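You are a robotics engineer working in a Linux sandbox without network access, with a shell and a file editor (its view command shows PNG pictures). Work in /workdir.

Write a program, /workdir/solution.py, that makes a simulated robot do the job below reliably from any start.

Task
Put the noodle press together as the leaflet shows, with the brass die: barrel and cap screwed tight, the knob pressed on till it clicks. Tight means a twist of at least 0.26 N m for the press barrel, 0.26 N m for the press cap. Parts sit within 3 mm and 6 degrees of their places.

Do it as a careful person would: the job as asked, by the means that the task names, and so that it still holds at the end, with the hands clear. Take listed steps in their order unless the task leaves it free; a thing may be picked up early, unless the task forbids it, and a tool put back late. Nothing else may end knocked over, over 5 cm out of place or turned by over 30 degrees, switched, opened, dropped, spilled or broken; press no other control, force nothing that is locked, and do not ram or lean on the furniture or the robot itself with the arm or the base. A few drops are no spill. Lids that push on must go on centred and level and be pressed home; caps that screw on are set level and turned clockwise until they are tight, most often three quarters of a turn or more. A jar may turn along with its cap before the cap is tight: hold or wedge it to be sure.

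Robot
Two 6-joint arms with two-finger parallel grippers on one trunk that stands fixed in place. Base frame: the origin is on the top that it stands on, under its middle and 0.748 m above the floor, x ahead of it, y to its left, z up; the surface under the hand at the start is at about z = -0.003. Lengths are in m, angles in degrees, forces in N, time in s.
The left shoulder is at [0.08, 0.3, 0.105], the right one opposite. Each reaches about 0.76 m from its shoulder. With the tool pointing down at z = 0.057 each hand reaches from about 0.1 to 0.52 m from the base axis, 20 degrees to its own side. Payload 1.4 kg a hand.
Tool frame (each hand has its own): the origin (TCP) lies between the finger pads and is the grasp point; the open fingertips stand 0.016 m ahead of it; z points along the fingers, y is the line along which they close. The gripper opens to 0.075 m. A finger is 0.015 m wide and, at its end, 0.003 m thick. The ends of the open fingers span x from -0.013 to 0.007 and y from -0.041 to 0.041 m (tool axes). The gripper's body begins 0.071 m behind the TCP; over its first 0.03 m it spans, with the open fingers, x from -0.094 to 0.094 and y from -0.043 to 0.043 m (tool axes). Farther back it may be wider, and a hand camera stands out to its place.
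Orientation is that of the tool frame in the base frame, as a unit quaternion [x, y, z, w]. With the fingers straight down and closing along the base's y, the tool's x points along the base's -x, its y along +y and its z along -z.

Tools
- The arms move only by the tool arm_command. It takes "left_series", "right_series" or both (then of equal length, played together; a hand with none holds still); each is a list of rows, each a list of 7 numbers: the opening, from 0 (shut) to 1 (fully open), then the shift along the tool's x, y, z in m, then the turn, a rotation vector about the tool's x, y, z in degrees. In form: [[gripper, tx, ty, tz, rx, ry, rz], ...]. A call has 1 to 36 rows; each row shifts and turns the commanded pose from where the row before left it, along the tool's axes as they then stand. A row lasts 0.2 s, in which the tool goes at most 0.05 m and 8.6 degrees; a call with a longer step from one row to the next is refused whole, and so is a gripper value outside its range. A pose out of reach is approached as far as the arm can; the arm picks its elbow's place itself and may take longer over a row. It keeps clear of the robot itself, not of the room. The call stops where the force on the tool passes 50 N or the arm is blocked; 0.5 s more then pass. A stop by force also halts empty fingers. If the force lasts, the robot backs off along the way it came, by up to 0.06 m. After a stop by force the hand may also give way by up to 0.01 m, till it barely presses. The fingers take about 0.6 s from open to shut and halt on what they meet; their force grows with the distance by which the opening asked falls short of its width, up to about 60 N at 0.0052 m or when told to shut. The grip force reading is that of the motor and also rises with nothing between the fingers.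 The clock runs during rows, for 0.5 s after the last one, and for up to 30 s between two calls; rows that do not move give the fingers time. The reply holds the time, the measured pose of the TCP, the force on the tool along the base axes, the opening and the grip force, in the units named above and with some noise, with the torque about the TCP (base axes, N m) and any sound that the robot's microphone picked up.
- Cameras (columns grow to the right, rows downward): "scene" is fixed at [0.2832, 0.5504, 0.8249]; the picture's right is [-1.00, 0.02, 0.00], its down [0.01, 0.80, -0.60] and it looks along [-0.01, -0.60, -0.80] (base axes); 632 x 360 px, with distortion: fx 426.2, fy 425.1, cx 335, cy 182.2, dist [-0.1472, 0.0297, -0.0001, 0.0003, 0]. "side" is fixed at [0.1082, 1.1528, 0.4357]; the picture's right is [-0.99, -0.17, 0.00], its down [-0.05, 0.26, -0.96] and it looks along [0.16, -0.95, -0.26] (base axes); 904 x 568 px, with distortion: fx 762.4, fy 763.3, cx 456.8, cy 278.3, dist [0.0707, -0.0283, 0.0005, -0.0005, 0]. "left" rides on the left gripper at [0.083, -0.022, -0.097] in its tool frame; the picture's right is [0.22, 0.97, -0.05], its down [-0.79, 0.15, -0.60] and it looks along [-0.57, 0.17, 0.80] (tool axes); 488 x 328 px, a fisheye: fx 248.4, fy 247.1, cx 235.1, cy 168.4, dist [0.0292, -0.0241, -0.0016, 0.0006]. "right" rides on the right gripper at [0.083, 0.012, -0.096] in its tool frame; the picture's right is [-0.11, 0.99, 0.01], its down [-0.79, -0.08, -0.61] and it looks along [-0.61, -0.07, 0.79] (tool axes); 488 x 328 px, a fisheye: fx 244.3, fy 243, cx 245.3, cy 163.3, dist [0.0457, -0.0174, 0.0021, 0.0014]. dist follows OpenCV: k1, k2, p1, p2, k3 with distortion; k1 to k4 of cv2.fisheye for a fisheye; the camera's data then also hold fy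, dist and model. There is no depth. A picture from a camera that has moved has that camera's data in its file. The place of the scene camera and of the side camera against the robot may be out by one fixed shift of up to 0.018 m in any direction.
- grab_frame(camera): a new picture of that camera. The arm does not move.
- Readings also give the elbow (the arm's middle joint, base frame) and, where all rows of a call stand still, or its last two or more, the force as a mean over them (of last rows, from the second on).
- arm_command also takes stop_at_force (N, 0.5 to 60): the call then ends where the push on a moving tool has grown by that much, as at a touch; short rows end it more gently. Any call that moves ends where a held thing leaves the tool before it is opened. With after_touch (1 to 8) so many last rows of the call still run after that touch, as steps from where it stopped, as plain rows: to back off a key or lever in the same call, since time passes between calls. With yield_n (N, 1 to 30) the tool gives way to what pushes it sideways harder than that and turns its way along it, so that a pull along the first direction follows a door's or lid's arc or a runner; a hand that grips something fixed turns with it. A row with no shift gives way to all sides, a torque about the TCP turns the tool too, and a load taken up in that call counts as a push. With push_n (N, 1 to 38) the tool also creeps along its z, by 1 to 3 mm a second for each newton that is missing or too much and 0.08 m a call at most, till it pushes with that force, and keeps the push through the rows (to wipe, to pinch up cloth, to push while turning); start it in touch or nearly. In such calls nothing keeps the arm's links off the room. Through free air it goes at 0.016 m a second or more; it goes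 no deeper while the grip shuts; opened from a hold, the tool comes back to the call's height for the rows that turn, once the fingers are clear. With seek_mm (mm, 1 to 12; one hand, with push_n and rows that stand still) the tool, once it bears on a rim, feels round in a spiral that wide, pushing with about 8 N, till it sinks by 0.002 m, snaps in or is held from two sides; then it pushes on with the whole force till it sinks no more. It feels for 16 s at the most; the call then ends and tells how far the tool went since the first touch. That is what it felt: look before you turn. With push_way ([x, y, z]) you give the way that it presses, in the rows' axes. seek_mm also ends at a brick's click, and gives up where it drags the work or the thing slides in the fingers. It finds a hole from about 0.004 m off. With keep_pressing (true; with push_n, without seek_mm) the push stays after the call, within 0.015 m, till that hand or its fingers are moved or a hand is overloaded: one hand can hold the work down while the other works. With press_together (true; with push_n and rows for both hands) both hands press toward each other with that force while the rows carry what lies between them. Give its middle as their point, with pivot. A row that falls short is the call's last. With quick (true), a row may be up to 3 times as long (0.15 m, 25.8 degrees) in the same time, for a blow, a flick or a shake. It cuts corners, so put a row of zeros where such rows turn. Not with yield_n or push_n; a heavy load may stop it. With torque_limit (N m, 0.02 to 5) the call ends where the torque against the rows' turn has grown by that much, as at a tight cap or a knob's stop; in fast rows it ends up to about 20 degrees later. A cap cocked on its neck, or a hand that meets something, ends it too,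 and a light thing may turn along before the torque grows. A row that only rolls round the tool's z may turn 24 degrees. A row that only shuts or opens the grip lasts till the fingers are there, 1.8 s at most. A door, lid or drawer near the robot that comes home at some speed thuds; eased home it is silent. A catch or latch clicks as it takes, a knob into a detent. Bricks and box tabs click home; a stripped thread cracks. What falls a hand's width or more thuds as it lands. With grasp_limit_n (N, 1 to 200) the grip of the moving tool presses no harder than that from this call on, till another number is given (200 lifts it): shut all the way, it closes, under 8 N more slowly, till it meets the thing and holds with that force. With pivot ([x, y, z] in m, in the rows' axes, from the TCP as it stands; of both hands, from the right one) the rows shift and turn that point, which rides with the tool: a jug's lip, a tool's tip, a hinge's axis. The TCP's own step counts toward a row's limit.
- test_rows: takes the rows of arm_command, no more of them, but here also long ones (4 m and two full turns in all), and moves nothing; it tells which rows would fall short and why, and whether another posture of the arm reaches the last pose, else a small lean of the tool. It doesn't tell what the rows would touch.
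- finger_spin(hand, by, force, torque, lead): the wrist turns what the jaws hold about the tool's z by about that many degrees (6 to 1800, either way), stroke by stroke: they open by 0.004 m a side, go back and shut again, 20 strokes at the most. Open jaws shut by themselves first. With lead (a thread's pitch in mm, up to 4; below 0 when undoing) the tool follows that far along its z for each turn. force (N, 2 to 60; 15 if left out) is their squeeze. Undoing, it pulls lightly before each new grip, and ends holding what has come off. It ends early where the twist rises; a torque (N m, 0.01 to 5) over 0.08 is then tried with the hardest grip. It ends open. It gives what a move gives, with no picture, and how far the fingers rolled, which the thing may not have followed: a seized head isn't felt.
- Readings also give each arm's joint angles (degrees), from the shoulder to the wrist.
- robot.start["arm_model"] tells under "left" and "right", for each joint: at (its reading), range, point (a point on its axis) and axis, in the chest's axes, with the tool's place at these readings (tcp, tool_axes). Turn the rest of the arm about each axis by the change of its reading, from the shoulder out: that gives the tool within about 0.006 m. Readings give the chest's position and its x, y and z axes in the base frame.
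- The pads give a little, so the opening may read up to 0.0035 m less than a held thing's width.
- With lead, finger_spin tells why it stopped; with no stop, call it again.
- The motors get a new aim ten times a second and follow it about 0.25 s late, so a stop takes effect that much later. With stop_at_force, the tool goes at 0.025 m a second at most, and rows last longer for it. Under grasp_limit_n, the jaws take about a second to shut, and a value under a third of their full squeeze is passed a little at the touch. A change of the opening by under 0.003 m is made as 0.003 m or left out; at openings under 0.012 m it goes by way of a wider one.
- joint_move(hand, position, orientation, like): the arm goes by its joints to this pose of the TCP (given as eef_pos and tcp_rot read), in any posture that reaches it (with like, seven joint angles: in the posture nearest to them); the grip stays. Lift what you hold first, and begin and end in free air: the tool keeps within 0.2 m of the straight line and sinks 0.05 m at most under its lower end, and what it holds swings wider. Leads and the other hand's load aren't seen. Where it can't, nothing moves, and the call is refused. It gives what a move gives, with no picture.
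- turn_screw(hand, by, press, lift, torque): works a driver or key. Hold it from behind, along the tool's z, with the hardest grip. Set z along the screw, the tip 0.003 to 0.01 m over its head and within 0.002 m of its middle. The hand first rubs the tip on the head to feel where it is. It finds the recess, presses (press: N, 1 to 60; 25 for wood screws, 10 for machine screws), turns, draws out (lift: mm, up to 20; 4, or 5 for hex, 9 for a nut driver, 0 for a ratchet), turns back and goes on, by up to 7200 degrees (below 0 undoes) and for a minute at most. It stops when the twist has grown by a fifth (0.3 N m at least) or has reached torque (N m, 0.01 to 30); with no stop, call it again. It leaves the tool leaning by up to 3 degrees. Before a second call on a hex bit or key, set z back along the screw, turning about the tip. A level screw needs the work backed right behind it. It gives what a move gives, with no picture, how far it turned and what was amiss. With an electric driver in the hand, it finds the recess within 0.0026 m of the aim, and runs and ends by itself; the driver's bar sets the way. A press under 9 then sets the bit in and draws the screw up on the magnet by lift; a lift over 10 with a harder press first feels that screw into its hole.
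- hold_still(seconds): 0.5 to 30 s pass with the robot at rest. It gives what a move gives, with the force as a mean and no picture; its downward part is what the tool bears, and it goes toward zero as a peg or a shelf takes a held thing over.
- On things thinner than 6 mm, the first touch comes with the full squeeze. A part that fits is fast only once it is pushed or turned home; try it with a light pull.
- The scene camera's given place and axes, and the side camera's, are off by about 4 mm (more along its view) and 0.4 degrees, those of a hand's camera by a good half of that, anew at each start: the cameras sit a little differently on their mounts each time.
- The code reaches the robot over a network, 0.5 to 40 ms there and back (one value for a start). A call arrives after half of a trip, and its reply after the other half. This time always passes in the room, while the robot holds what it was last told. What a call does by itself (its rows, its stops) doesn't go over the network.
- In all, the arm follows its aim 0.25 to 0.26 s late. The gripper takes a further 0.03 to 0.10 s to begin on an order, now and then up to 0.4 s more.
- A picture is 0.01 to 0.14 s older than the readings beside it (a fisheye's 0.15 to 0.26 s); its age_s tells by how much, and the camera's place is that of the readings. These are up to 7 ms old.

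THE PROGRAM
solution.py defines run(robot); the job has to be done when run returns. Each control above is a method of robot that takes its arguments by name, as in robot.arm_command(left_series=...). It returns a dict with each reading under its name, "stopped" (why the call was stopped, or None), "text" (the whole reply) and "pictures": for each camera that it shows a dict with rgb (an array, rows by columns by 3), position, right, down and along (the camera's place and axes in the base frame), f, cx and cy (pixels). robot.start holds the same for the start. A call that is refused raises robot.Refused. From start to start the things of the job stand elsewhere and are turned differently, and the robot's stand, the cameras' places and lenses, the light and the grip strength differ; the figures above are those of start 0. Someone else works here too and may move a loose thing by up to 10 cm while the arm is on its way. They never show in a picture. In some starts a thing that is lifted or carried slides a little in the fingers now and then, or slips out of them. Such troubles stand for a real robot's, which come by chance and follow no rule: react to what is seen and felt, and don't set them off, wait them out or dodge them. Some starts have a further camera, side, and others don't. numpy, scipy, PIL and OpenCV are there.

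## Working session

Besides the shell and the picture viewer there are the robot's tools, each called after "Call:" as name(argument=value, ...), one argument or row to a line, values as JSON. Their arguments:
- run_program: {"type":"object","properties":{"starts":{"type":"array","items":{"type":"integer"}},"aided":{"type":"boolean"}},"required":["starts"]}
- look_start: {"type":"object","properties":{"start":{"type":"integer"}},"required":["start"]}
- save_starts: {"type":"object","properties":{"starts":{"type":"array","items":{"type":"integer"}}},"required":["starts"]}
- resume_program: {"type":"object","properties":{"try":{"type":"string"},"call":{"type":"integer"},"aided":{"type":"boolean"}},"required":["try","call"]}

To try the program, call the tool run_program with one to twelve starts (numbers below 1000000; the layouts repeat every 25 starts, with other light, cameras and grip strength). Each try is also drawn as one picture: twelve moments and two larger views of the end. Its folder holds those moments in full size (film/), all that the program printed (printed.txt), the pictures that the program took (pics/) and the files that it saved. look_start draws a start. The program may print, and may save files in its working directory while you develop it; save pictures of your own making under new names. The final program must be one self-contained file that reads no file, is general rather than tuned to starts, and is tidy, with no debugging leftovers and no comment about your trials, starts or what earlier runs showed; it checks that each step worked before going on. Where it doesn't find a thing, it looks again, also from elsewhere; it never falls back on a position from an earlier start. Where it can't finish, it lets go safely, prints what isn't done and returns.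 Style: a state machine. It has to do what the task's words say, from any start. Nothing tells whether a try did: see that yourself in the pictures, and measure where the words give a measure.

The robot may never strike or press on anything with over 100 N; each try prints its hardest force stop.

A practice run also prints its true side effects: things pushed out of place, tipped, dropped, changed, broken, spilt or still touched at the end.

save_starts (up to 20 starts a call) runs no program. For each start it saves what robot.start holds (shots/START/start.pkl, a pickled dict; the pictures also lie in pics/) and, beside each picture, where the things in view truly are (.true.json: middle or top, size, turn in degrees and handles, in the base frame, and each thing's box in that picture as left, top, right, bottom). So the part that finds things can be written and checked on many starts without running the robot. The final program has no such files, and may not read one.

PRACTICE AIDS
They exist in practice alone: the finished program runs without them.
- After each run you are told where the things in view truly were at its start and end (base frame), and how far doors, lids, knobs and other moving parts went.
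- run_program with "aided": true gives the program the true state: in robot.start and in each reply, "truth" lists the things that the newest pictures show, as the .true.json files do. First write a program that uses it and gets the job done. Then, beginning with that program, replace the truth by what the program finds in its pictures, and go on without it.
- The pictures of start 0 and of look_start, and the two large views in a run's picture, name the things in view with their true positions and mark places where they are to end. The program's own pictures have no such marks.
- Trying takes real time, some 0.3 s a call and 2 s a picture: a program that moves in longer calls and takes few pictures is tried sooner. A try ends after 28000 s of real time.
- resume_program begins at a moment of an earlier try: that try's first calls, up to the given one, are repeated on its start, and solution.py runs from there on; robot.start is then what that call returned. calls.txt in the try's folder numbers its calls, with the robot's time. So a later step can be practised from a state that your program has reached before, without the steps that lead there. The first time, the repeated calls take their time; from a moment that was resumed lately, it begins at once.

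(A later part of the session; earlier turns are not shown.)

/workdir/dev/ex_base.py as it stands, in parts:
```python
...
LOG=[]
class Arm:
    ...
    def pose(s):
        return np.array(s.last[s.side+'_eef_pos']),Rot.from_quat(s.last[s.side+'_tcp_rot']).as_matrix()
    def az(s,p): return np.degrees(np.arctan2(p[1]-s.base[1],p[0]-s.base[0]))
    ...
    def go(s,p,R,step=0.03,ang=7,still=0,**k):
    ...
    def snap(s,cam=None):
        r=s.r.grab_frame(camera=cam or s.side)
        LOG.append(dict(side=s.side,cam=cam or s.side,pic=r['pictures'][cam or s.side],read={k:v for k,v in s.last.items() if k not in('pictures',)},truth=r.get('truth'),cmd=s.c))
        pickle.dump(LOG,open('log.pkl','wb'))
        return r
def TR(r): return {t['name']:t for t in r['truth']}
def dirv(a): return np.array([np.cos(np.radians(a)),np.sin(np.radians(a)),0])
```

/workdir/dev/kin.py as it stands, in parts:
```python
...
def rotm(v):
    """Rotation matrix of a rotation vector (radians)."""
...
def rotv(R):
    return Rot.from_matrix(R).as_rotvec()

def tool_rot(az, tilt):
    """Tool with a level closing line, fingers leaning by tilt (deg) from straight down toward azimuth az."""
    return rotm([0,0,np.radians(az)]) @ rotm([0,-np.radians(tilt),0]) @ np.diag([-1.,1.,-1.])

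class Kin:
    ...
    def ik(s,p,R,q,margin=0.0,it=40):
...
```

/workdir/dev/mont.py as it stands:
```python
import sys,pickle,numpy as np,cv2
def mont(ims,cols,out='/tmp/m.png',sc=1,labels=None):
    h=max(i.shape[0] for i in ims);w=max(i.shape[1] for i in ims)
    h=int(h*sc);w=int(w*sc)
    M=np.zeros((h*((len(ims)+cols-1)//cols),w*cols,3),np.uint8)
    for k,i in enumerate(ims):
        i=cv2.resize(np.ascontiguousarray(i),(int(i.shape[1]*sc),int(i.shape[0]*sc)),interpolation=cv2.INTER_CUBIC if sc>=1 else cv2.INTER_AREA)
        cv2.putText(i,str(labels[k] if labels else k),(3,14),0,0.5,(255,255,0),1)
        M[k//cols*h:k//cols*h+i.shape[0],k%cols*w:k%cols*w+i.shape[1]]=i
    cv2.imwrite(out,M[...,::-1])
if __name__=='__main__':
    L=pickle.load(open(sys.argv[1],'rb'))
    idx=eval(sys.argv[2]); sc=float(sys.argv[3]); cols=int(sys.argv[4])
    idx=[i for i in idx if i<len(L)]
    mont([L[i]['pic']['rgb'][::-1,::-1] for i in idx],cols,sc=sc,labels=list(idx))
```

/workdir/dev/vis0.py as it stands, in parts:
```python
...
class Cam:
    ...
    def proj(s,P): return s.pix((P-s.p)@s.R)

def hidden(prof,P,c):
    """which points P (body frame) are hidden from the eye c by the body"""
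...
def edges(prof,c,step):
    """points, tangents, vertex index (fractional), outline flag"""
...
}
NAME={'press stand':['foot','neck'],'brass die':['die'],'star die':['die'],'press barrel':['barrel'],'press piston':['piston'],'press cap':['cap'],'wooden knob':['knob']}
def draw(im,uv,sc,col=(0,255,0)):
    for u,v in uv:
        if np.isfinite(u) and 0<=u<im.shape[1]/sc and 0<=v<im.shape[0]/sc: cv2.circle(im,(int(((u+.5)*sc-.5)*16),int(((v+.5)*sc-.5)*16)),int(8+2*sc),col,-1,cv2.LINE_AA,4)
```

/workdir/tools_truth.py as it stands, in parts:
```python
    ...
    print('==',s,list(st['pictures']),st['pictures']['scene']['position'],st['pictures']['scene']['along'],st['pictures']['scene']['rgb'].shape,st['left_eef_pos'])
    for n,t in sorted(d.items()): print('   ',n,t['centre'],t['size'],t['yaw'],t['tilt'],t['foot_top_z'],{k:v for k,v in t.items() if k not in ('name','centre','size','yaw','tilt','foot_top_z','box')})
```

View /tmp/m.png

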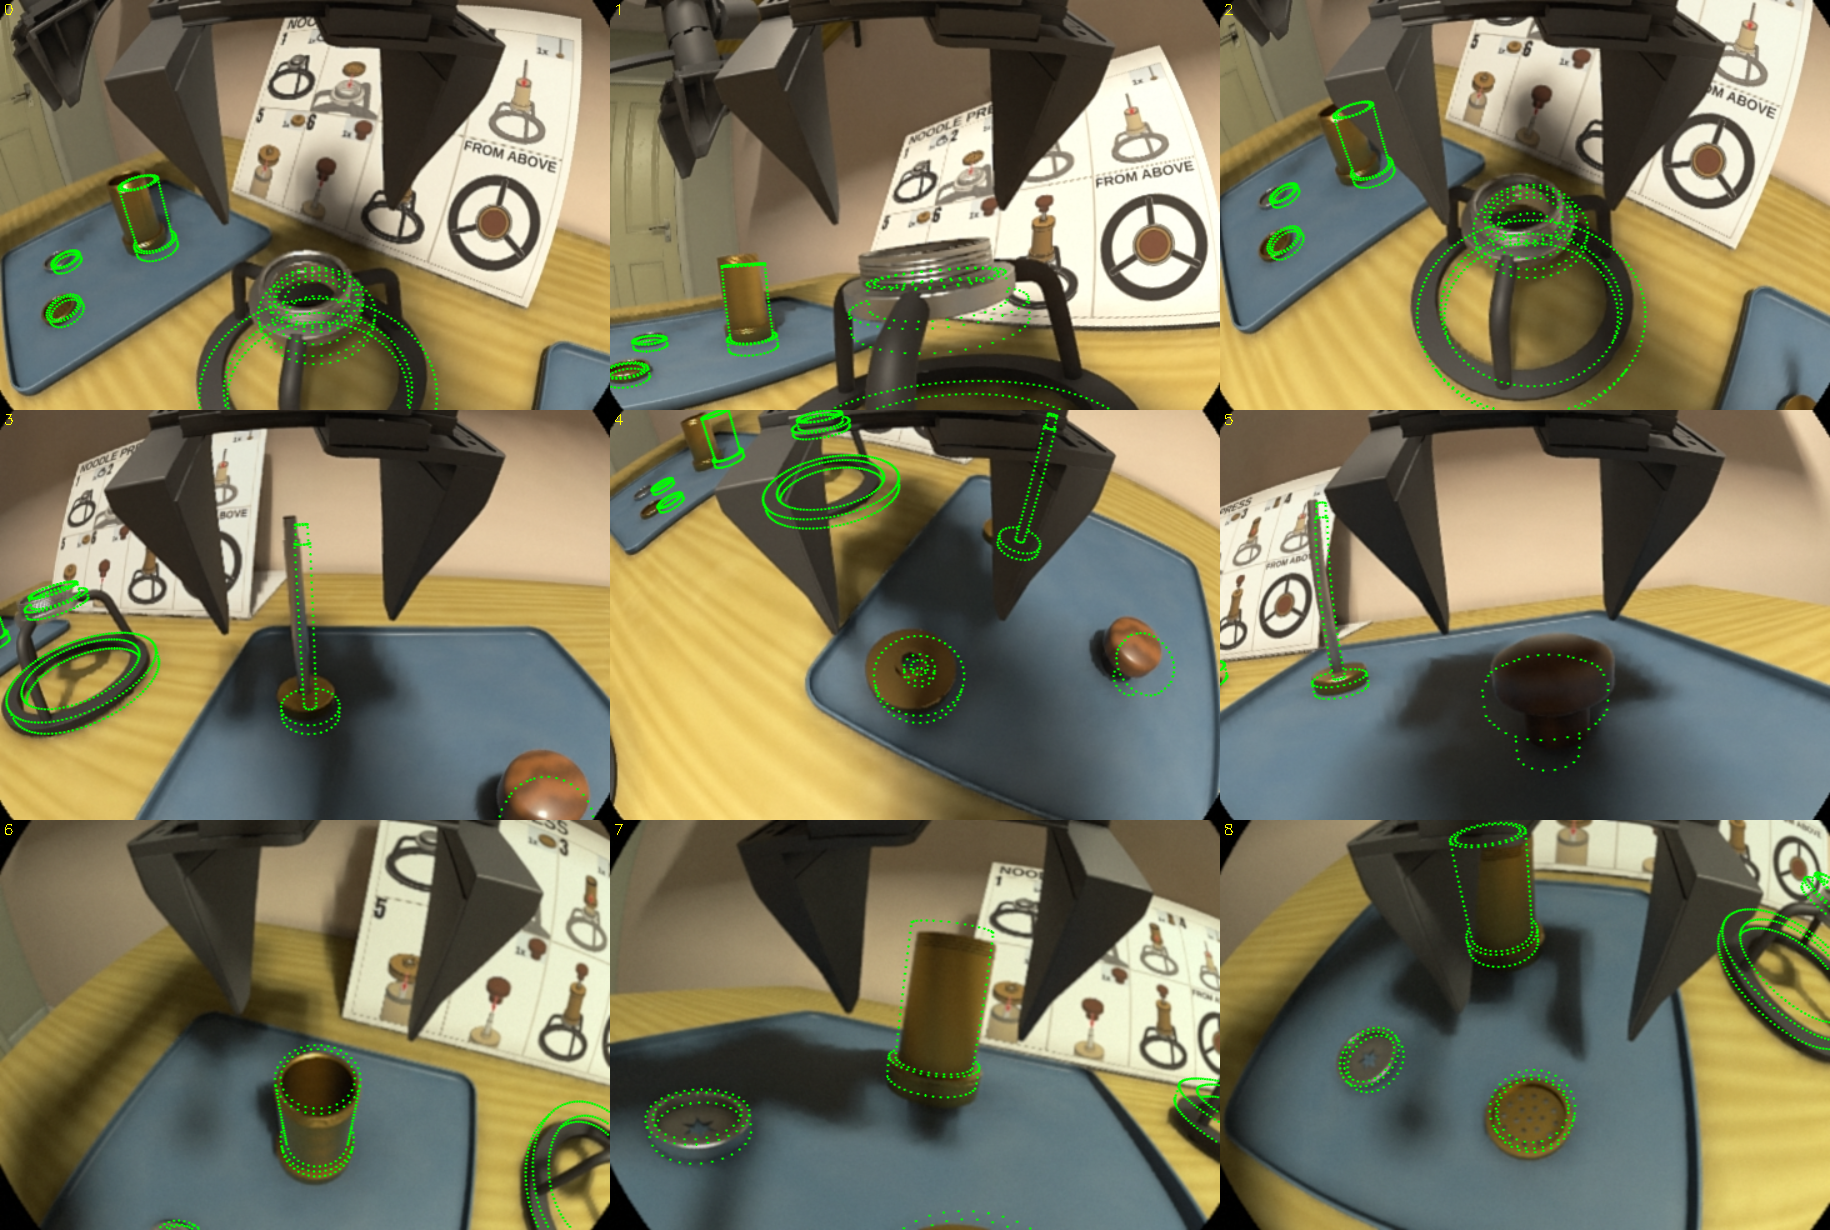

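```bash
cd /workdir/dev; cat > ba.py <<'E'
import sys,pickle
from mont import *; from vis0 import *
np.set_printoptions(suppress=True,precision=2,linewidth=170)
MIX=np.array([[.33,.34,.33],[.8,0,-.8],[.5,-1,.5]],np.float32)
def prep(c):
    im=c.rgb.astype(np.float32)@MIX.T
    im[...,0]=cv2.GaussianBlur(im[...,0],(0,0),0.6); im[...,1:]=cv2.GaussianBlur(im[...,1:],(0,0),0.9)
    c.img=im; c.ok=cv2.erode((cv2.GaussianBlur(c.rgb.max(2),(0,0),1)>9).astype(np.uint8),np.ones((7,7)),borderValue=0)
def strips(c,uv,n,W):
    s=np.arange(-W-1,W+1.01,0.5); t=np.c_[-n[:,1],n[:,0]]
    def samp(o):
        g=(uv[:,None]+s[None,:,None]*n[:,None]+o*t[:,None]).astype(np.float32)
        return cv2.remap(c.img,g[...,0],g[...,1],cv2.INTER_CUBIC,borderMode=cv2.BORDER_REPLICATE)
    a,b,d=samp(-1.2),samp(0),samp(1.2); m=(a+b+d)/3
    g=np.linalg.norm(m[:,4:]-m[:,:-4],axis=2)/2; h=np.linalg.norm(a-d,axis=2)[:,2:-2]/2.4
    g0=1.0+0.03*m[:,2:-2,0]
    w=g*g/(g*g+g0*g0+6*h*h)
    pk=np.zeros_like(g,bool); pk[:,1:-1]=(g[:,1:-1]>g[:,:-2])&(g[:,1:-1]>=g[:,2:])
    off=np.zeros_like(g); off[:,1:-1]=0.25*(g[:,:-2]-g[:,2:])/np.minimum(g[:,:-2]-2*g[:,1:-1]+g[:,2:],-1e-6)
    w=w*pk; K=min(g.shape[1],3+W//2); idx=np.argsort(-w,1)[:,:K]
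    return np.take_along_axis(s[2:-2]+off*pk,idx,1),np.take_along_axis(w,idx,1)
def lin(c,P,T,piv):
    uv=c.proj(P); e=1e-4
    D=np.stack([(c.proj(P+e*v)-uv)/e for v in np.eye(3)],2)
    t=np.einsum('nij,nj->ni',D,T); t/=np.linalg.norm(t,axis=1,keepdims=True); n=np.c_[t[:,1],-t[:,0]]
    G=np.einsum('ni,nij->nj',n,D)
    return uv,n,np.c_[G,np.cross(P-piv,G)]
FING=np.array([(-7,0,18),(3,0,18),(-7,4,18),(3,4,18),(-62,0,-60),(-10,0,-55),(-62,30,-60),(-10,25,-55),(-62,0,-75),(-10,30,-75),(-62,30,-75)])/1000.
def fmask(c,rd,side):
    R=Rot.from_quat(rd[side+'_tcp_rot']).as_matrix(); p=np.array(rd[side+'_eef_pos']); g=rd[side+'_finger_gap']/2
    for sg in(1,-1):
        V=(FING+[0,g,0])*[1,sg,1]; V=np.r_[V,((V[:,None]+V[None])/2).reshape(-1,3)]
        h=cv2.convexHull(c.proj(V@R.T+p).astype(np.int32)); cv2.fillConvexPoly(c.ok,h,0); cv2.polylines(c.ok,[h],True,0,7)
    c.ok[-45:]=0
def tray(t,cp,step=0.012):
    a,b,r=.150,.160,.02; P=[];T=[]
    for k in range(4):
        u=np.array([np.cos(k*np.pi/2),np.sin(k*np.pi/2),0]); v=np.array([-u[1],u[0],0]); h,w=(a,b) if k%2==0 else (b,a)
        for x in np.arange(-w+r+.004,w-r,step): P.append(h*u+x*v); T.append(v)
    R=rotm([0,0,t['yawr']]); P=np.array(P)@R.T+t['o']; T=np.array(T)@R.T
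    out=np.c_[T[:,1],-T[:,0],0*T[:,0]]; near=((cp-P)*out).sum(1)>0.25*(cp-P)[:,2]
    P[~near,2]+=0.0115; P[near]-=0.003*out[near]
    return P,T
def model(c,things,prof,sc):
    P=[];T=[];M=[]
    for k,t in enumerate(things):
        if 'tray' in t['name']:
            p,tt=tray(t,c.p); P.append(p);T.append(tt);M+=[(k,None,0)]*len(p)
        for n in NAME.get(t['name'],[]):
            pf=prof[n]*[sc,sc,1]; d=np.linalg.norm(c.p-t['o']-[0,0,pf[:,1].mean()])
            p,tt,I,O=edges(pf,c.p-t['o'],d*4/240)
            if d>0.3: p,tt,I=p[O],tt[O],I[O]
            P.append(p+t['o']);T.append(tt);M+=[(k,n,i) for i in I]
    P=np.concatenate(P);T=np.concatenate(T); uv=np.round(c.proj(P)).astype(int)
    v=(uv[:,0]>=0)&(uv[:,0]<488)&(uv[:,1]>=0)&(uv[:,1]<328); v[v]=c.ok[uv[v,1],uv[v,0]]>0
    for k,t in enumerate(things):
        for n in NAME.get(t['name'],[]):
            o=v&np.array([m[:2]!=(k,n) for m in M]); v[o]=~hidden(prof[n]*[sc,sc,1],P[o]-t['o'],c.p-t['o'])
    return P[v],T[v],[m for m,x in zip(M,v) if x]
def movecam(c,d,piv):  # world moved by d about piv == camera moved inversely
    Ri=rotm(-d[3:]); c.p=piv+Ri@(c.p-piv-d[:3]); c.R=Ri@c.R
def em(S,Wt,d,sig):
    k=Wt*np.exp(-.5*((S-d[...,None])/sig)**2); t=k.sum(-1)
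    return t/(t+0.25),(k*S).sum(-1)/(t+1e-9),np.log(1+t/0.25)
def coarse(c,things,prof,sc,piv,W=26,spread=1.0):
    P,T,M=model(c,things,prof,sc)
    if len(P)<20: return 0
    k=np.random.permutation(len(P))[:250]; uv,n,J=lin(c,P[k],T[k],piv); S,Wt=strips(c,uv,n,W)
    sd=np.r_[[.005]*3,[.04]*3]; X=np.random.randn(120,6)*sd*.8*spread
    for sig in [5,4,3,3,2,2,1.5,1.5,1,1,1]:
        w,m,l=em(S,Wt,X@J.T,sig); w=w/sig**2/4
        H=np.einsum('mn,ni,nj->mij',w,J,J,optimize=True)+np.diag(1/sd**2); X=np.linalg.solve(H,((w*m)@J)[...,None])[...,0]
    s=l.sum(1)/4-.5*((X/sd)**2).sum(1); movecam(c,X[s.argmax()],piv)
    return l[s.argmax()].mean()
def load(path,skip=()):
    L=pickle.load(open(path,'rb')); things={}
    for l in L:
        for t in l['truth']:
            k=t['name']+(str(round(t['centre'][1],2)) if 'tray' in t['name'] else '')
            if k not in things: things[k]=dict(t,o=np.r_[t['centre'][:2],t['foot_top_z'][0]],yawr=np.radians(t['yaw']))
    sc=(things['press stand']['size'][0]+things['press stand']['size'][1]+things['press piston']['size'][2]+things['press barrel']['size'][2])/(.17+.168+.1285+.09275)
    things=list(things.values()); cams=[]
    for t in things: t['o0']=t['o'].copy(); t['yaw0']=t['yawr']
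    for i,l in enumerate(L):
        if i in skip: continue
        c=Cam(l['pic']); prep(c); fmask(c,l['read'],l['side']); c.p0,c.R0=c.p.copy(),c.R.copy(); c.l=l; c.i=i
        c.piv=np.array(l['read'][l['side']+'_eef_pos']); cams.append(c)
    return cams,things,sc
def ba(cams,things,prof,sc,sigs,fitprof=True):
    keys={}; pid={}
    for n,p in prof.items():
        pid[n]=np.array([[keys.setdefault((n,a,round(v[a],6)),len(keys)) for a in(0,1)] for v in p])
    nc,nt=len(cams)*6,len(things)*4; N=nc+nt+len(keys); tot=np.zeros(len(keys))
    for sig in sigs:
        H=np.zeros((N,N)); b=np.zeros(N)
        for ci,c in enumerate(cams):
            P,T,M=model(c,things,prof,sc); uv,n,J=lin(c,P,T,c.piv); S,Wt=strips(c,uv,n,5); w,m,l=em(S,Wt,np.zeros(len(P)),sig); c.score=l.mean(); c.n=len(P)
            A=np.zeros((len(P),N)); A[:,ci*6:ci*6+6]=J
            for i,(k,nm,I) in enumerate(M):
                q=P[i]-things[k]['o']; A[i,nc+4*k:nc+4*k+3]=J[i,:3]
                if nm is None: A[i,nc+4*k+3]=np.cross(q,J[i,:3])[2]; w[i]*=.5
                elif fitprof:
                    rad=q[:2]/np.linalg.norm(q[:2]); i0=int(I); u=I-i0
                    for v,ww in((i0,1-u),((i0+1)%len(pid[nm]),u)):
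                        A[i,nc+nt+pid[nm][v,0]]+=ww*J[i,:2]@rad; A[i,nc+nt+pid[nm][v,1]]+=ww*J[i,2]
            H+=A.T@(A*w[:,None]); b+=A.T@(w*m); c.H=J.T@(J*w[:,None])
        pr_=np.r_[np.tile([.02]*3+[.1]*3,len(cams)),np.tile([.0003,.0003,.0001,.004],len(things)),[1e-6 if k[2]==0 else .002 for k in keys]]
        cur=np.r_[np.zeros(nc),np.concatenate([np.r_[t['o']-t['o0'],t['yawr']-t['yaw0']] for t in things]),tot]
        x=np.linalg.solve(H+np.diag(1/pr_**2),b-cur/pr_**2)
        for ci,c in enumerate(cams): movecam(c,x[ci*6:ci*6+6],c.piv)
        for k,t in enumerate(things): t['o']+=x[nc+4*k:nc+4*k+3]; t['yawr']+=x[nc+4*k+3]
        tot+=x[nc+nt:]
        for n in prof: prof[n][:,:2]+=x[nc+nt:][pid[n]]*(prof[n][:,:2]!=0)
def err(c):
    dR=c.R@c.R0.T; return (c.p+dR@(c.piv-c.p0)-c.piv),rotv(dR)
def overlay(c,things,prof,sc,z=1.25):
    im=cv2.resize(c.rgb,None,fx=z,fy=z,interpolation=cv2.INTER_CUBIC); draw(im,c.proj(model(c,things,prof,sc)[0]),z); return im[::-1,::-1]
if __name__=='__main__':
    np.random.seed(0)
    cams,things,sc=load('../runs/005_start0/log.pkl',skip=(25,26,27))
    for c in cams: coarse(c,things,PROF,sc,c.piv); coarse(c,things,PROF,sc,c.piv,16,.5)
    ba(cams,things,PROF,sc,[2.5,2.5,2,2,2,1.5,1.5,1.5,1,1,1,1,.7,.7])
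    for c in cams:
        e=err(c); print(c.i,c.l['side'][0],c.n,round(c.score,2),e[0]*1e3,np.degrees(e[1]),c.l['read'][c.l['side']+'_joint angles'])
    for n,p in PROF.items(): print(n,[tuple(float(round(x*1e3,1)) for x in v[:2]) for v in p])
    mont([overlay(cams[i],things,PROF,sc) for i in [1,3,6,10,14,17,20,23,24]],3)
E
time python3 ba.py
```

```text
0 r 667 1.09 [-2.22 -9.19 -4.27] [-0.63  2.4  -3.32] [45.0, 30.1, 0.0, 61.3, 62.8, 90.1, 0.4]
1 r 747 1.1 [-0.54 -7.85 -4.39] [-0.43  2.17 -3.25] [45.0, 41.2, 0.0, 48.9, 64.3, 90.1, 0.3]
2 r 716 1.1 [-2.18 -8.03 -8.2 ] [-0.18  2.92 -2.71] [44.9, 22.3, 0.0, 83.0, 35.6, 90.2, 0.3]
3 r 729 1.09 [ -1.78  -6.52 -12.49] [ 0.29  3.7  -1.68] [45.0, 8.2, 0.0, 113.7, -0.8, 90.2, 0.3]
4 r 663 1.15 [ -2.06  -6.82 -10.68] [ 0.64  3.34 -1.73] [45.1, -7.2, 0.0, 129.0, -1.4, 90.3, 0.4]
5 r 737 1.14 [-1.03 -6.71 -1.49] [-0.55  1.5  -3.62] [44.9, 28.2, 0.0, 62.6, 73.6, 89.5, 0.1]
6 r 780 1.08 [-1.32 -7.87 -1.66] [-0.93  1.72 -3.59] [45.0, 39.8, 0.0, 50.8, 76.9, 89.6, 0.1]
7 r 605 1.11 [-2.92 -7.26 -3.97] [-0.61  2.22 -3.25] [44.9, 25.4, 0.0, 59.5, 70.8, 89.7, 0.1]
8 r 431 1.17 [-3.86 -3.08 -0.85] [ 0.26  1.64 -3.67] [16.5, 11.3, 0.0, 81.3, 72.2, 89.7, 0.0]
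9 r 451 1.2 [-5.71 -2.48 -3.55] [ 0.95  2.06 -3.12] [16.2, -13.9, 0.0, 111.5, 53.1, 89.8, 0.0]
10 r 481 1.2 [-4.49 -4.12 -3.54] [ 1.03  2.02 -3.33] [16.6, -11.7, 0.0, 123.0, 39.0, 89.8, 0.0]
11 r 433 1.21 [-4.23 -4.47 -3.97] [ 1.03  2.07 -3.46] [16.7, -6.8, 0.0, 130.5, 26.5, 89.8, 0.0]
12 r 395 1.3 [-1.51 -5.95  1.2 ] [-0.86  0.98 -3.86] [35.2, -6.5, 0.0, 121.2, 64.9, 89.8, -0.5]
13 r 412 1.22 [-1.88 -7.08  1.53] [-1.06  1.27 -3.87] [35.2, 6.2, 0.0, 116.6, 57.5, 89.8, -0.6]
14 r 646 1.19 [-3.43 -7.18 -6.49] [ 0.64  2.52 -2.82] [35.4, -34.6, 0.0, 153.2, 22.1, 90.4, 0.1]
15 r 562 1.25 [-2.47 -6.77 -2.37] [ 0.12  1.85 -3.5 ] [35.4, -17.4, 0.0, 127.6, 49.1, 89.7, -0.2]
16 r 273 1.28 [-3.3   1.46  0.69] [ 0.98  1.25 -3.44] [-5.8, -0.2, 0.0, 111.9, 58.0, 89.6, -0.5]
17 r 296 1.26 [-3.86  1.51 -6.25] [ 2.61  1.59 -2.73] [-5.7, -33.0, 0.0, 152.0, 16.8, 89.9, -0.3]
18 r 281 1.29 [-2.64  0.7   1.17] [ 0.73  1.21 -3.89] [-5.6, -2.5, 0.0, 101.1, 71.1, 89.6, -0.2]
19 l 316 1.13 [1.51 1.9  2.  ] [-1.31 -1.83  1.4 ] [1.4, 16.3, 0.0, 79.3, 73.8, 89.8, 0.2]
20 l 289 1.21 [ 3.63  1.41 -0.16] [-1.38 -1.68  1.28] [1.3, 33.6, 0.0, 61.3, 79.3, 89.8, 0.2]
21 l 269 1.04 [-1.32  2.14  4.43] [-1.74 -1.26  0.88] [1.5, -1.8, 0.0, 110.4, 37.0, 89.8, 0.2]
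22 l 352 1.03 [-1.31  0.9   4.94] [-1.62 -2.4   0.87] [1.4, -17.2, 0.0, 123.2, 38.3, 89.9, 0.2]
23 l 424 1.04 [-2.04  1.24  4.09] [-1.91 -1.83  0.9 ] [1.6, -21.9, 0.0, 146.4, 11.3, 90.0, 0.2]
24 l 494 1.02 [ 2.49  0.71 -2.03] [-0.98 -2.49  1.89] [10.3, 4.7, 0.0, 114.9, 59.7, 90.1, -0.2]
foot [(66.2, 0.0), (85.4, 0.0), (85.4, 9.2), (66.2, 9.2)]
neck [(18.4, 75.9), (33.1, 75.9), (33.1, 83.5), (25.0, 83.5), (25.0, 94.8), (23.1, 94.8), (23.1, 90.1), (18.4, 90.1)]
die [(0.0, 0.0), (21.8, 0.0), (21.8, 5.0), (18.6, 5.0), (18.6, -1.3), (0.0, -1.3)]
barrel [(25.5, 0.0), (28.8, 0.0), (28.8, 15.7), (23.6, 15.7), (23.6, 92.2), (20.7, 92.2), (20.7, 15.7), (25.5, 10.0)]
piston [(0.0, 0.0), (20.0, 0.0), (20.0, 9.3), (4.7, 9.3), (4.7, 114.4), (3.7, 114.4), (3.7, 127.9), (0.0, 127.9)]
cap [(27.9, 0.0), (27.9, 0.0), (27.9, 12.3), (9.5, 12.3), (9.5, 19.9), (5.4, 19.9), (5.4, 12.3), (27.9, 12.3)]
knob [(0.0, 0.0), (12.6, 0.0), (12.6, 17.0), (20.2, 18.8), (22.0, 20.4), (22.0, 30.0), (20.2, 33.1), (12.6, 37.1), (0.0, 37.7)]
real	0m9.920s
user	0m18.325s
sys	0m0.597s
```

View /tmp/m.png

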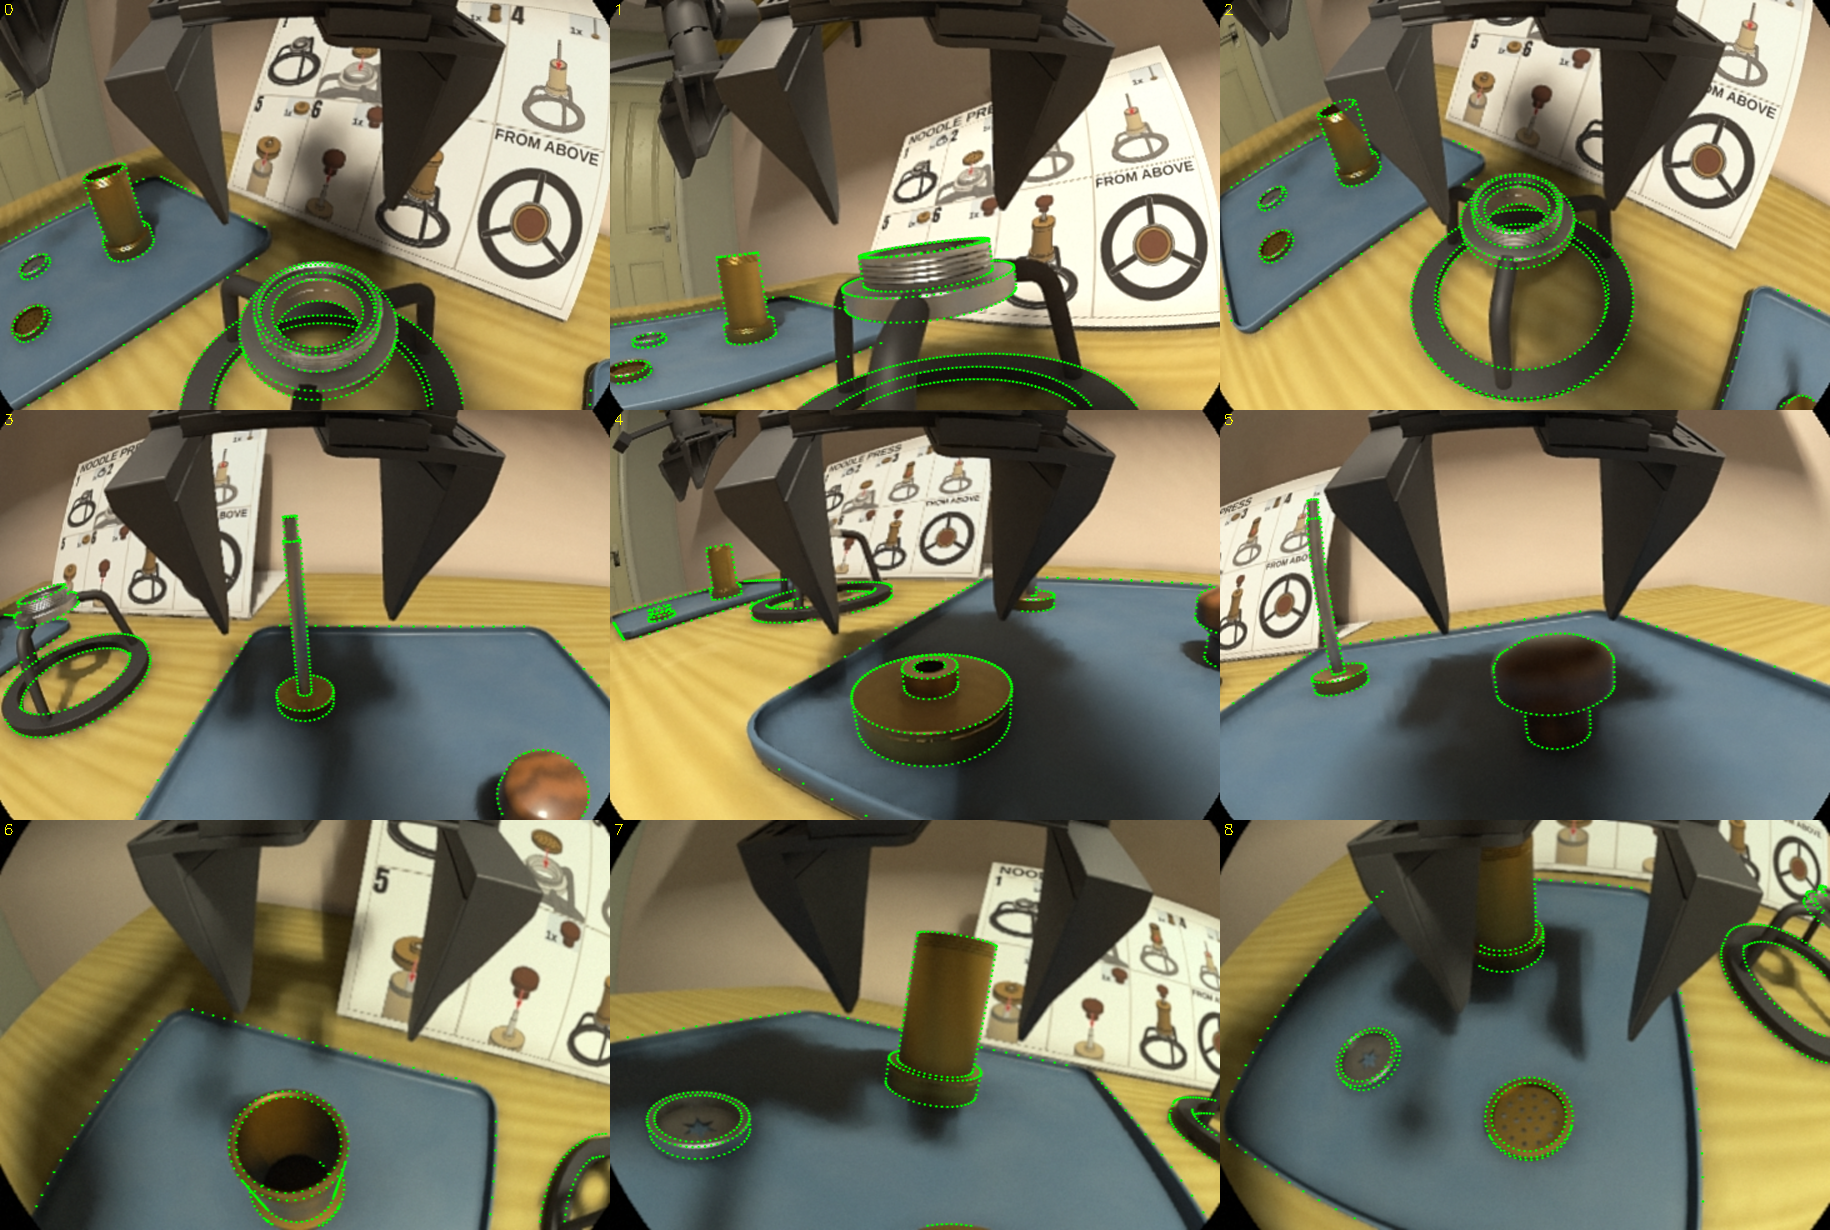

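```bash
cd /workdir/dev && cat > ex1.py <<'E'
def run(robot):
    global print
    pr=print; print=lambda *a,**k:None
    rng=np.random.default_rng(1)
    L=Arm(robot,'left'); Rr=Arm(robot,'right'); T=TR(robot.start)
    S=np.array(T['press stand']['centre'])
    def home(A):
        a=A.az(A.c[0]); A.go(A.base+0.27*dirv(a)+[0,0,0.21],tool_rot(a,25))
    home(L); home(Rr)
    t0=time.time()
    for A,n in ((L,'press barrel'),(Rr,'press piston')):
        k=0
        for tr in range(2000):
            c=S if rng.random()<0.75 else np.array(T[n]['centre'])
            a=A.az(c)+rng.uniform(-50,50); tilt=rng.uniform(10,40); z=rng.uniform(0.16,0.25)
            p=c-dirv(a)*rng.uniform(0.0,0.12 if tr<300 else 0.35); p[2]=z; R=tool_rot(a,tilt)
            if (p+R@[.083,0,-.097])[2]<0.175: continue
            v=R.T@(c-p)-[.083,0,-.097]
            if np.degrees(np.arctan2(-v[0],v[2]))<14: continue
            q,e=A.K.ik(p,R,A.K.q0,np.radians(4))
            if e>1e-3 or q[2]<np.radians(35): continue
            A.go(p,R,step=0.04,ang=8,still=2); A.snap(); k+=1
            if k>=24: break
        home(A)
        a=30 if A is L else -30
        A.go(A.base+0.2*dirv(a)+[0,0,0.21],tool_rot(a,25))
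    pr(len(LOG),time.time()-t0)
E
cat kin.py ex_base.py ex1.py > ../solution.py
```

```text
(no output)
```

Call:
run_program(
  starts=[3,14,16,36],
  aided=true,
)

```text
start 3: the program ran to its end; ended at 112 s after 102 calls; force stops 0; side effects: none; picture: runs/006_start3/film.png
truly, at the start (base frame, m): press stand middle [0.364, 0.054, 0.048], turned -44.0 degrees; brass die middle [0.253, 0.327, 0.006], turned 132.0 degrees; press piston middle [0.371, -0.205, 0.069], turned 10.0 degrees; press barrel middle [0.387, 0.372, 0.05], turned -115.0 degrees; press cap middle [0.208, -0.157, 0.013], turned 145.0 degrees; wooden knob middle [0.232, -0.274, 0.022], turned -125.0 degrees; blue tray middle [0.307, -0.249, 0.004], turned -89.0 degrees; blue tray middle [0.34, 0.405, 0.004], turned -101.0 degrees; star die middle [0.279, 0.458, 0.006], turned 169.0 degrees; noodle press leaflet middle [0.638, 0.023, 0.131], turned -92.0 degrees
truly, at the end (base frame, m): press stand middle [0.364, 0.054, 0.048], turned -44.0 degrees; brass die middle [0.253, 0.327, 0.006], turned 132.0 degrees; press piston middle [0.371, -0.205, 0.069], turned 10.0 degrees; press barrel middle [0.387, 0.372, 0.05], turned -115.0 degrees; press cap middle [0.208, -0.157, 0.013], turned 145.0 degrees; wooden knob middle [0.232, -0.274, 0.022], turned -125.0 degrees; star die middle [0.279, 0.458, 0.006], turned 169.0 degrees; blue tray middle [0.34, 0.405, 0.004], turned -101.0 degrees; blue tray middle [0.307, -0.249, 0.004], turned -89.0 degrees
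48 109.51641821861267

start 14: the program ran to its end; ended at 110 s after 102 calls; force stops 0; side effects: none; picture: runs/006_start14/film.png
truly, at the start (base frame, m): press stand middle [0.39, 0.01, 0.045], turned 97.0 degrees; brass die middle [0.248, 0.254, 0.004], turned 69.0 degrees; press piston middle [0.382, -0.245, 0.065], turned 92.0 degrees; press barrel middle [0.374, 0.272, 0.047], turned -177.0 degrees; press cap middle [0.277, -0.197, 0.01], turned 83.0 degrees; wooden knob middle [0.183, -0.277, 0.019], turned -88.0 degrees; blue tray middle [0.316, 0.333, 0.002], turned -99.0 degrees; blue tray middle [0.309, -0.294, 0.002], turned -91.0 degrees; star die middle [0.254, 0.384, 0.004], turned 171.0 degrees; noodle press leaflet middle [0.6, 0.012, 0.129], turned -91.0 degrees
truly, at the end (base frame, m): press stand middle [0.39, 0.01, 0.045], turned 97.0 degrees; brass die middle [0.248, 0.254, 0.004], turned 69.0 degrees; press piston middle [0.382, -0.245, 0.065], turned 92.0 degrees; press barrel middle [0.374, 0.272, 0.047], turned -177.0 degrees; press cap middle [0.277, -0.197, 0.01], turned 83.0 degrees; wooden knob middle [0.183, -0.277, 0.019], turned -88.0 degrees; star die middle [0.254, 0.384, 0.004], turned 171.0 degrees; blue tray middle [0.316, 0.333, 0.002], turned -99.0 degrees; blue tray middle [0.309, -0.294, 0.002], turned -91.0 degrees
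48 108.13000774383545

start 16: the program ran to its end; ended at 106 s after 102 calls; force stops 0; side effects: none; picture: runs/006_start16/film.png
truly, at the start (base frame, m): press stand middle [0.401, 0.049, 0.049], turned -106.0 degrees; brass die middle [0.311, 0.341, 0.008], turned 103.0 degrees; press piston middle [0.383, -0.176, 0.07], turned -106.0 degrees; press barrel middle [0.435, 0.311, 0.051], turned 74.0 degrees; press cap middle [0.251, -0.149, 0.014], turned -38.0 degrees; wooden knob middle [0.201, -0.296, 0.023], turned -37.0 degrees; blue tray middle [0.389, 0.383, 0.006], turned -98.0 degrees; blue tray middle [0.316, -0.255, 0.006], turned -92.0 degrees; star die middle [0.325, 0.432, 0.008], turned 172.0 degrees; noodle press leaflet middle [0.64, 0.013, 0.132], turned -95.0 degrees
truly, at the end (base frame, m): press stand middle [0.401, 0.049, 0.049], turned -106.0 degrees; brass die middle [0.311, 0.341, 0.008], turned 103.0 degrees; press piston middle [0.383, -0.176, 0.07], turned -106.0 degrees; press barrel middle [0.435, 0.311, 0.051], turned 74.0 degrees; press cap middle [0.251, -0.149, 0.014], turned -38.0 degrees; wooden knob middle [0.201, -0.296, 0.023], turned -37.0 degrees; star die middle [0.325, 0.432, 0.008], turned 172.0 degrees; blue tray middle [0.389, 0.383, 0.006], turned -98.0 degrees; blue tray middle [0.316, -0.255, 0.006], turned -92.0 degrees
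48 104.94716668128967

start 36: the program ran to its end; ended at 112 s after 102 calls; force stops 0; side effects: none; picture: runs/006_start36/film.png
truly, at the start (base frame, m): press stand middle [0.344, 0.086, 0.041], turned 159.0 degrees; brass die middle [0.245, 0.308, 0.0], turned -123.0 degrees; press piston middle [0.402, -0.126, 0.061], turned -40.0 degrees; press barrel middle [0.364, 0.31, 0.043], turned 21.0 degrees; press cap middle [0.299, -0.182, 0.006], turned 150.0 degrees; wooden knob middle [0.301, -0.284, 0.015], turned 25.0 degrees; blue tray middle [0.311, 0.365, -0.002], turned -85.0 degrees; blue tray middle [0.332, -0.198, -0.002], turned -88.0 degrees; star die middle [0.238, 0.399, 0.0], turned -175.0 degrees; noodle press leaflet middle [0.602, 0.091, 0.124], turned -90.0 degrees
truly, at the end (base frame, m): press stand middle [0.344, 0.086, 0.041], turned 159.0 degrees; brass die middle [0.245, 0.308, 0.0], turned -123.0 degrees; press piston middle [0.402, -0.126, 0.061], turned -40.0 degrees; press barrel middle [0.364, 0.31, 0.043], turned 21.0 degrees; press cap middle [0.299, -0.182, 0.006], turned 150.0 degrees; wooden knob middle [0.301, -0.284, 0.015], turned 25.0 degrees; star die middle [0.238, 0.399, 0.0], turned -175.0 degrees; blue tray middle [0.311, 0.365, -0.002], turned -85.0 degrees; blue tray middle [0.332, -0.198, -0.002], turned -88.0 degrees
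48 107.75712537765503
```

```bash
ls /workdir/runs
```

```text
002_start1
004_start0
005_start0
006_start14
006_start16
006_start3
006_start36
```

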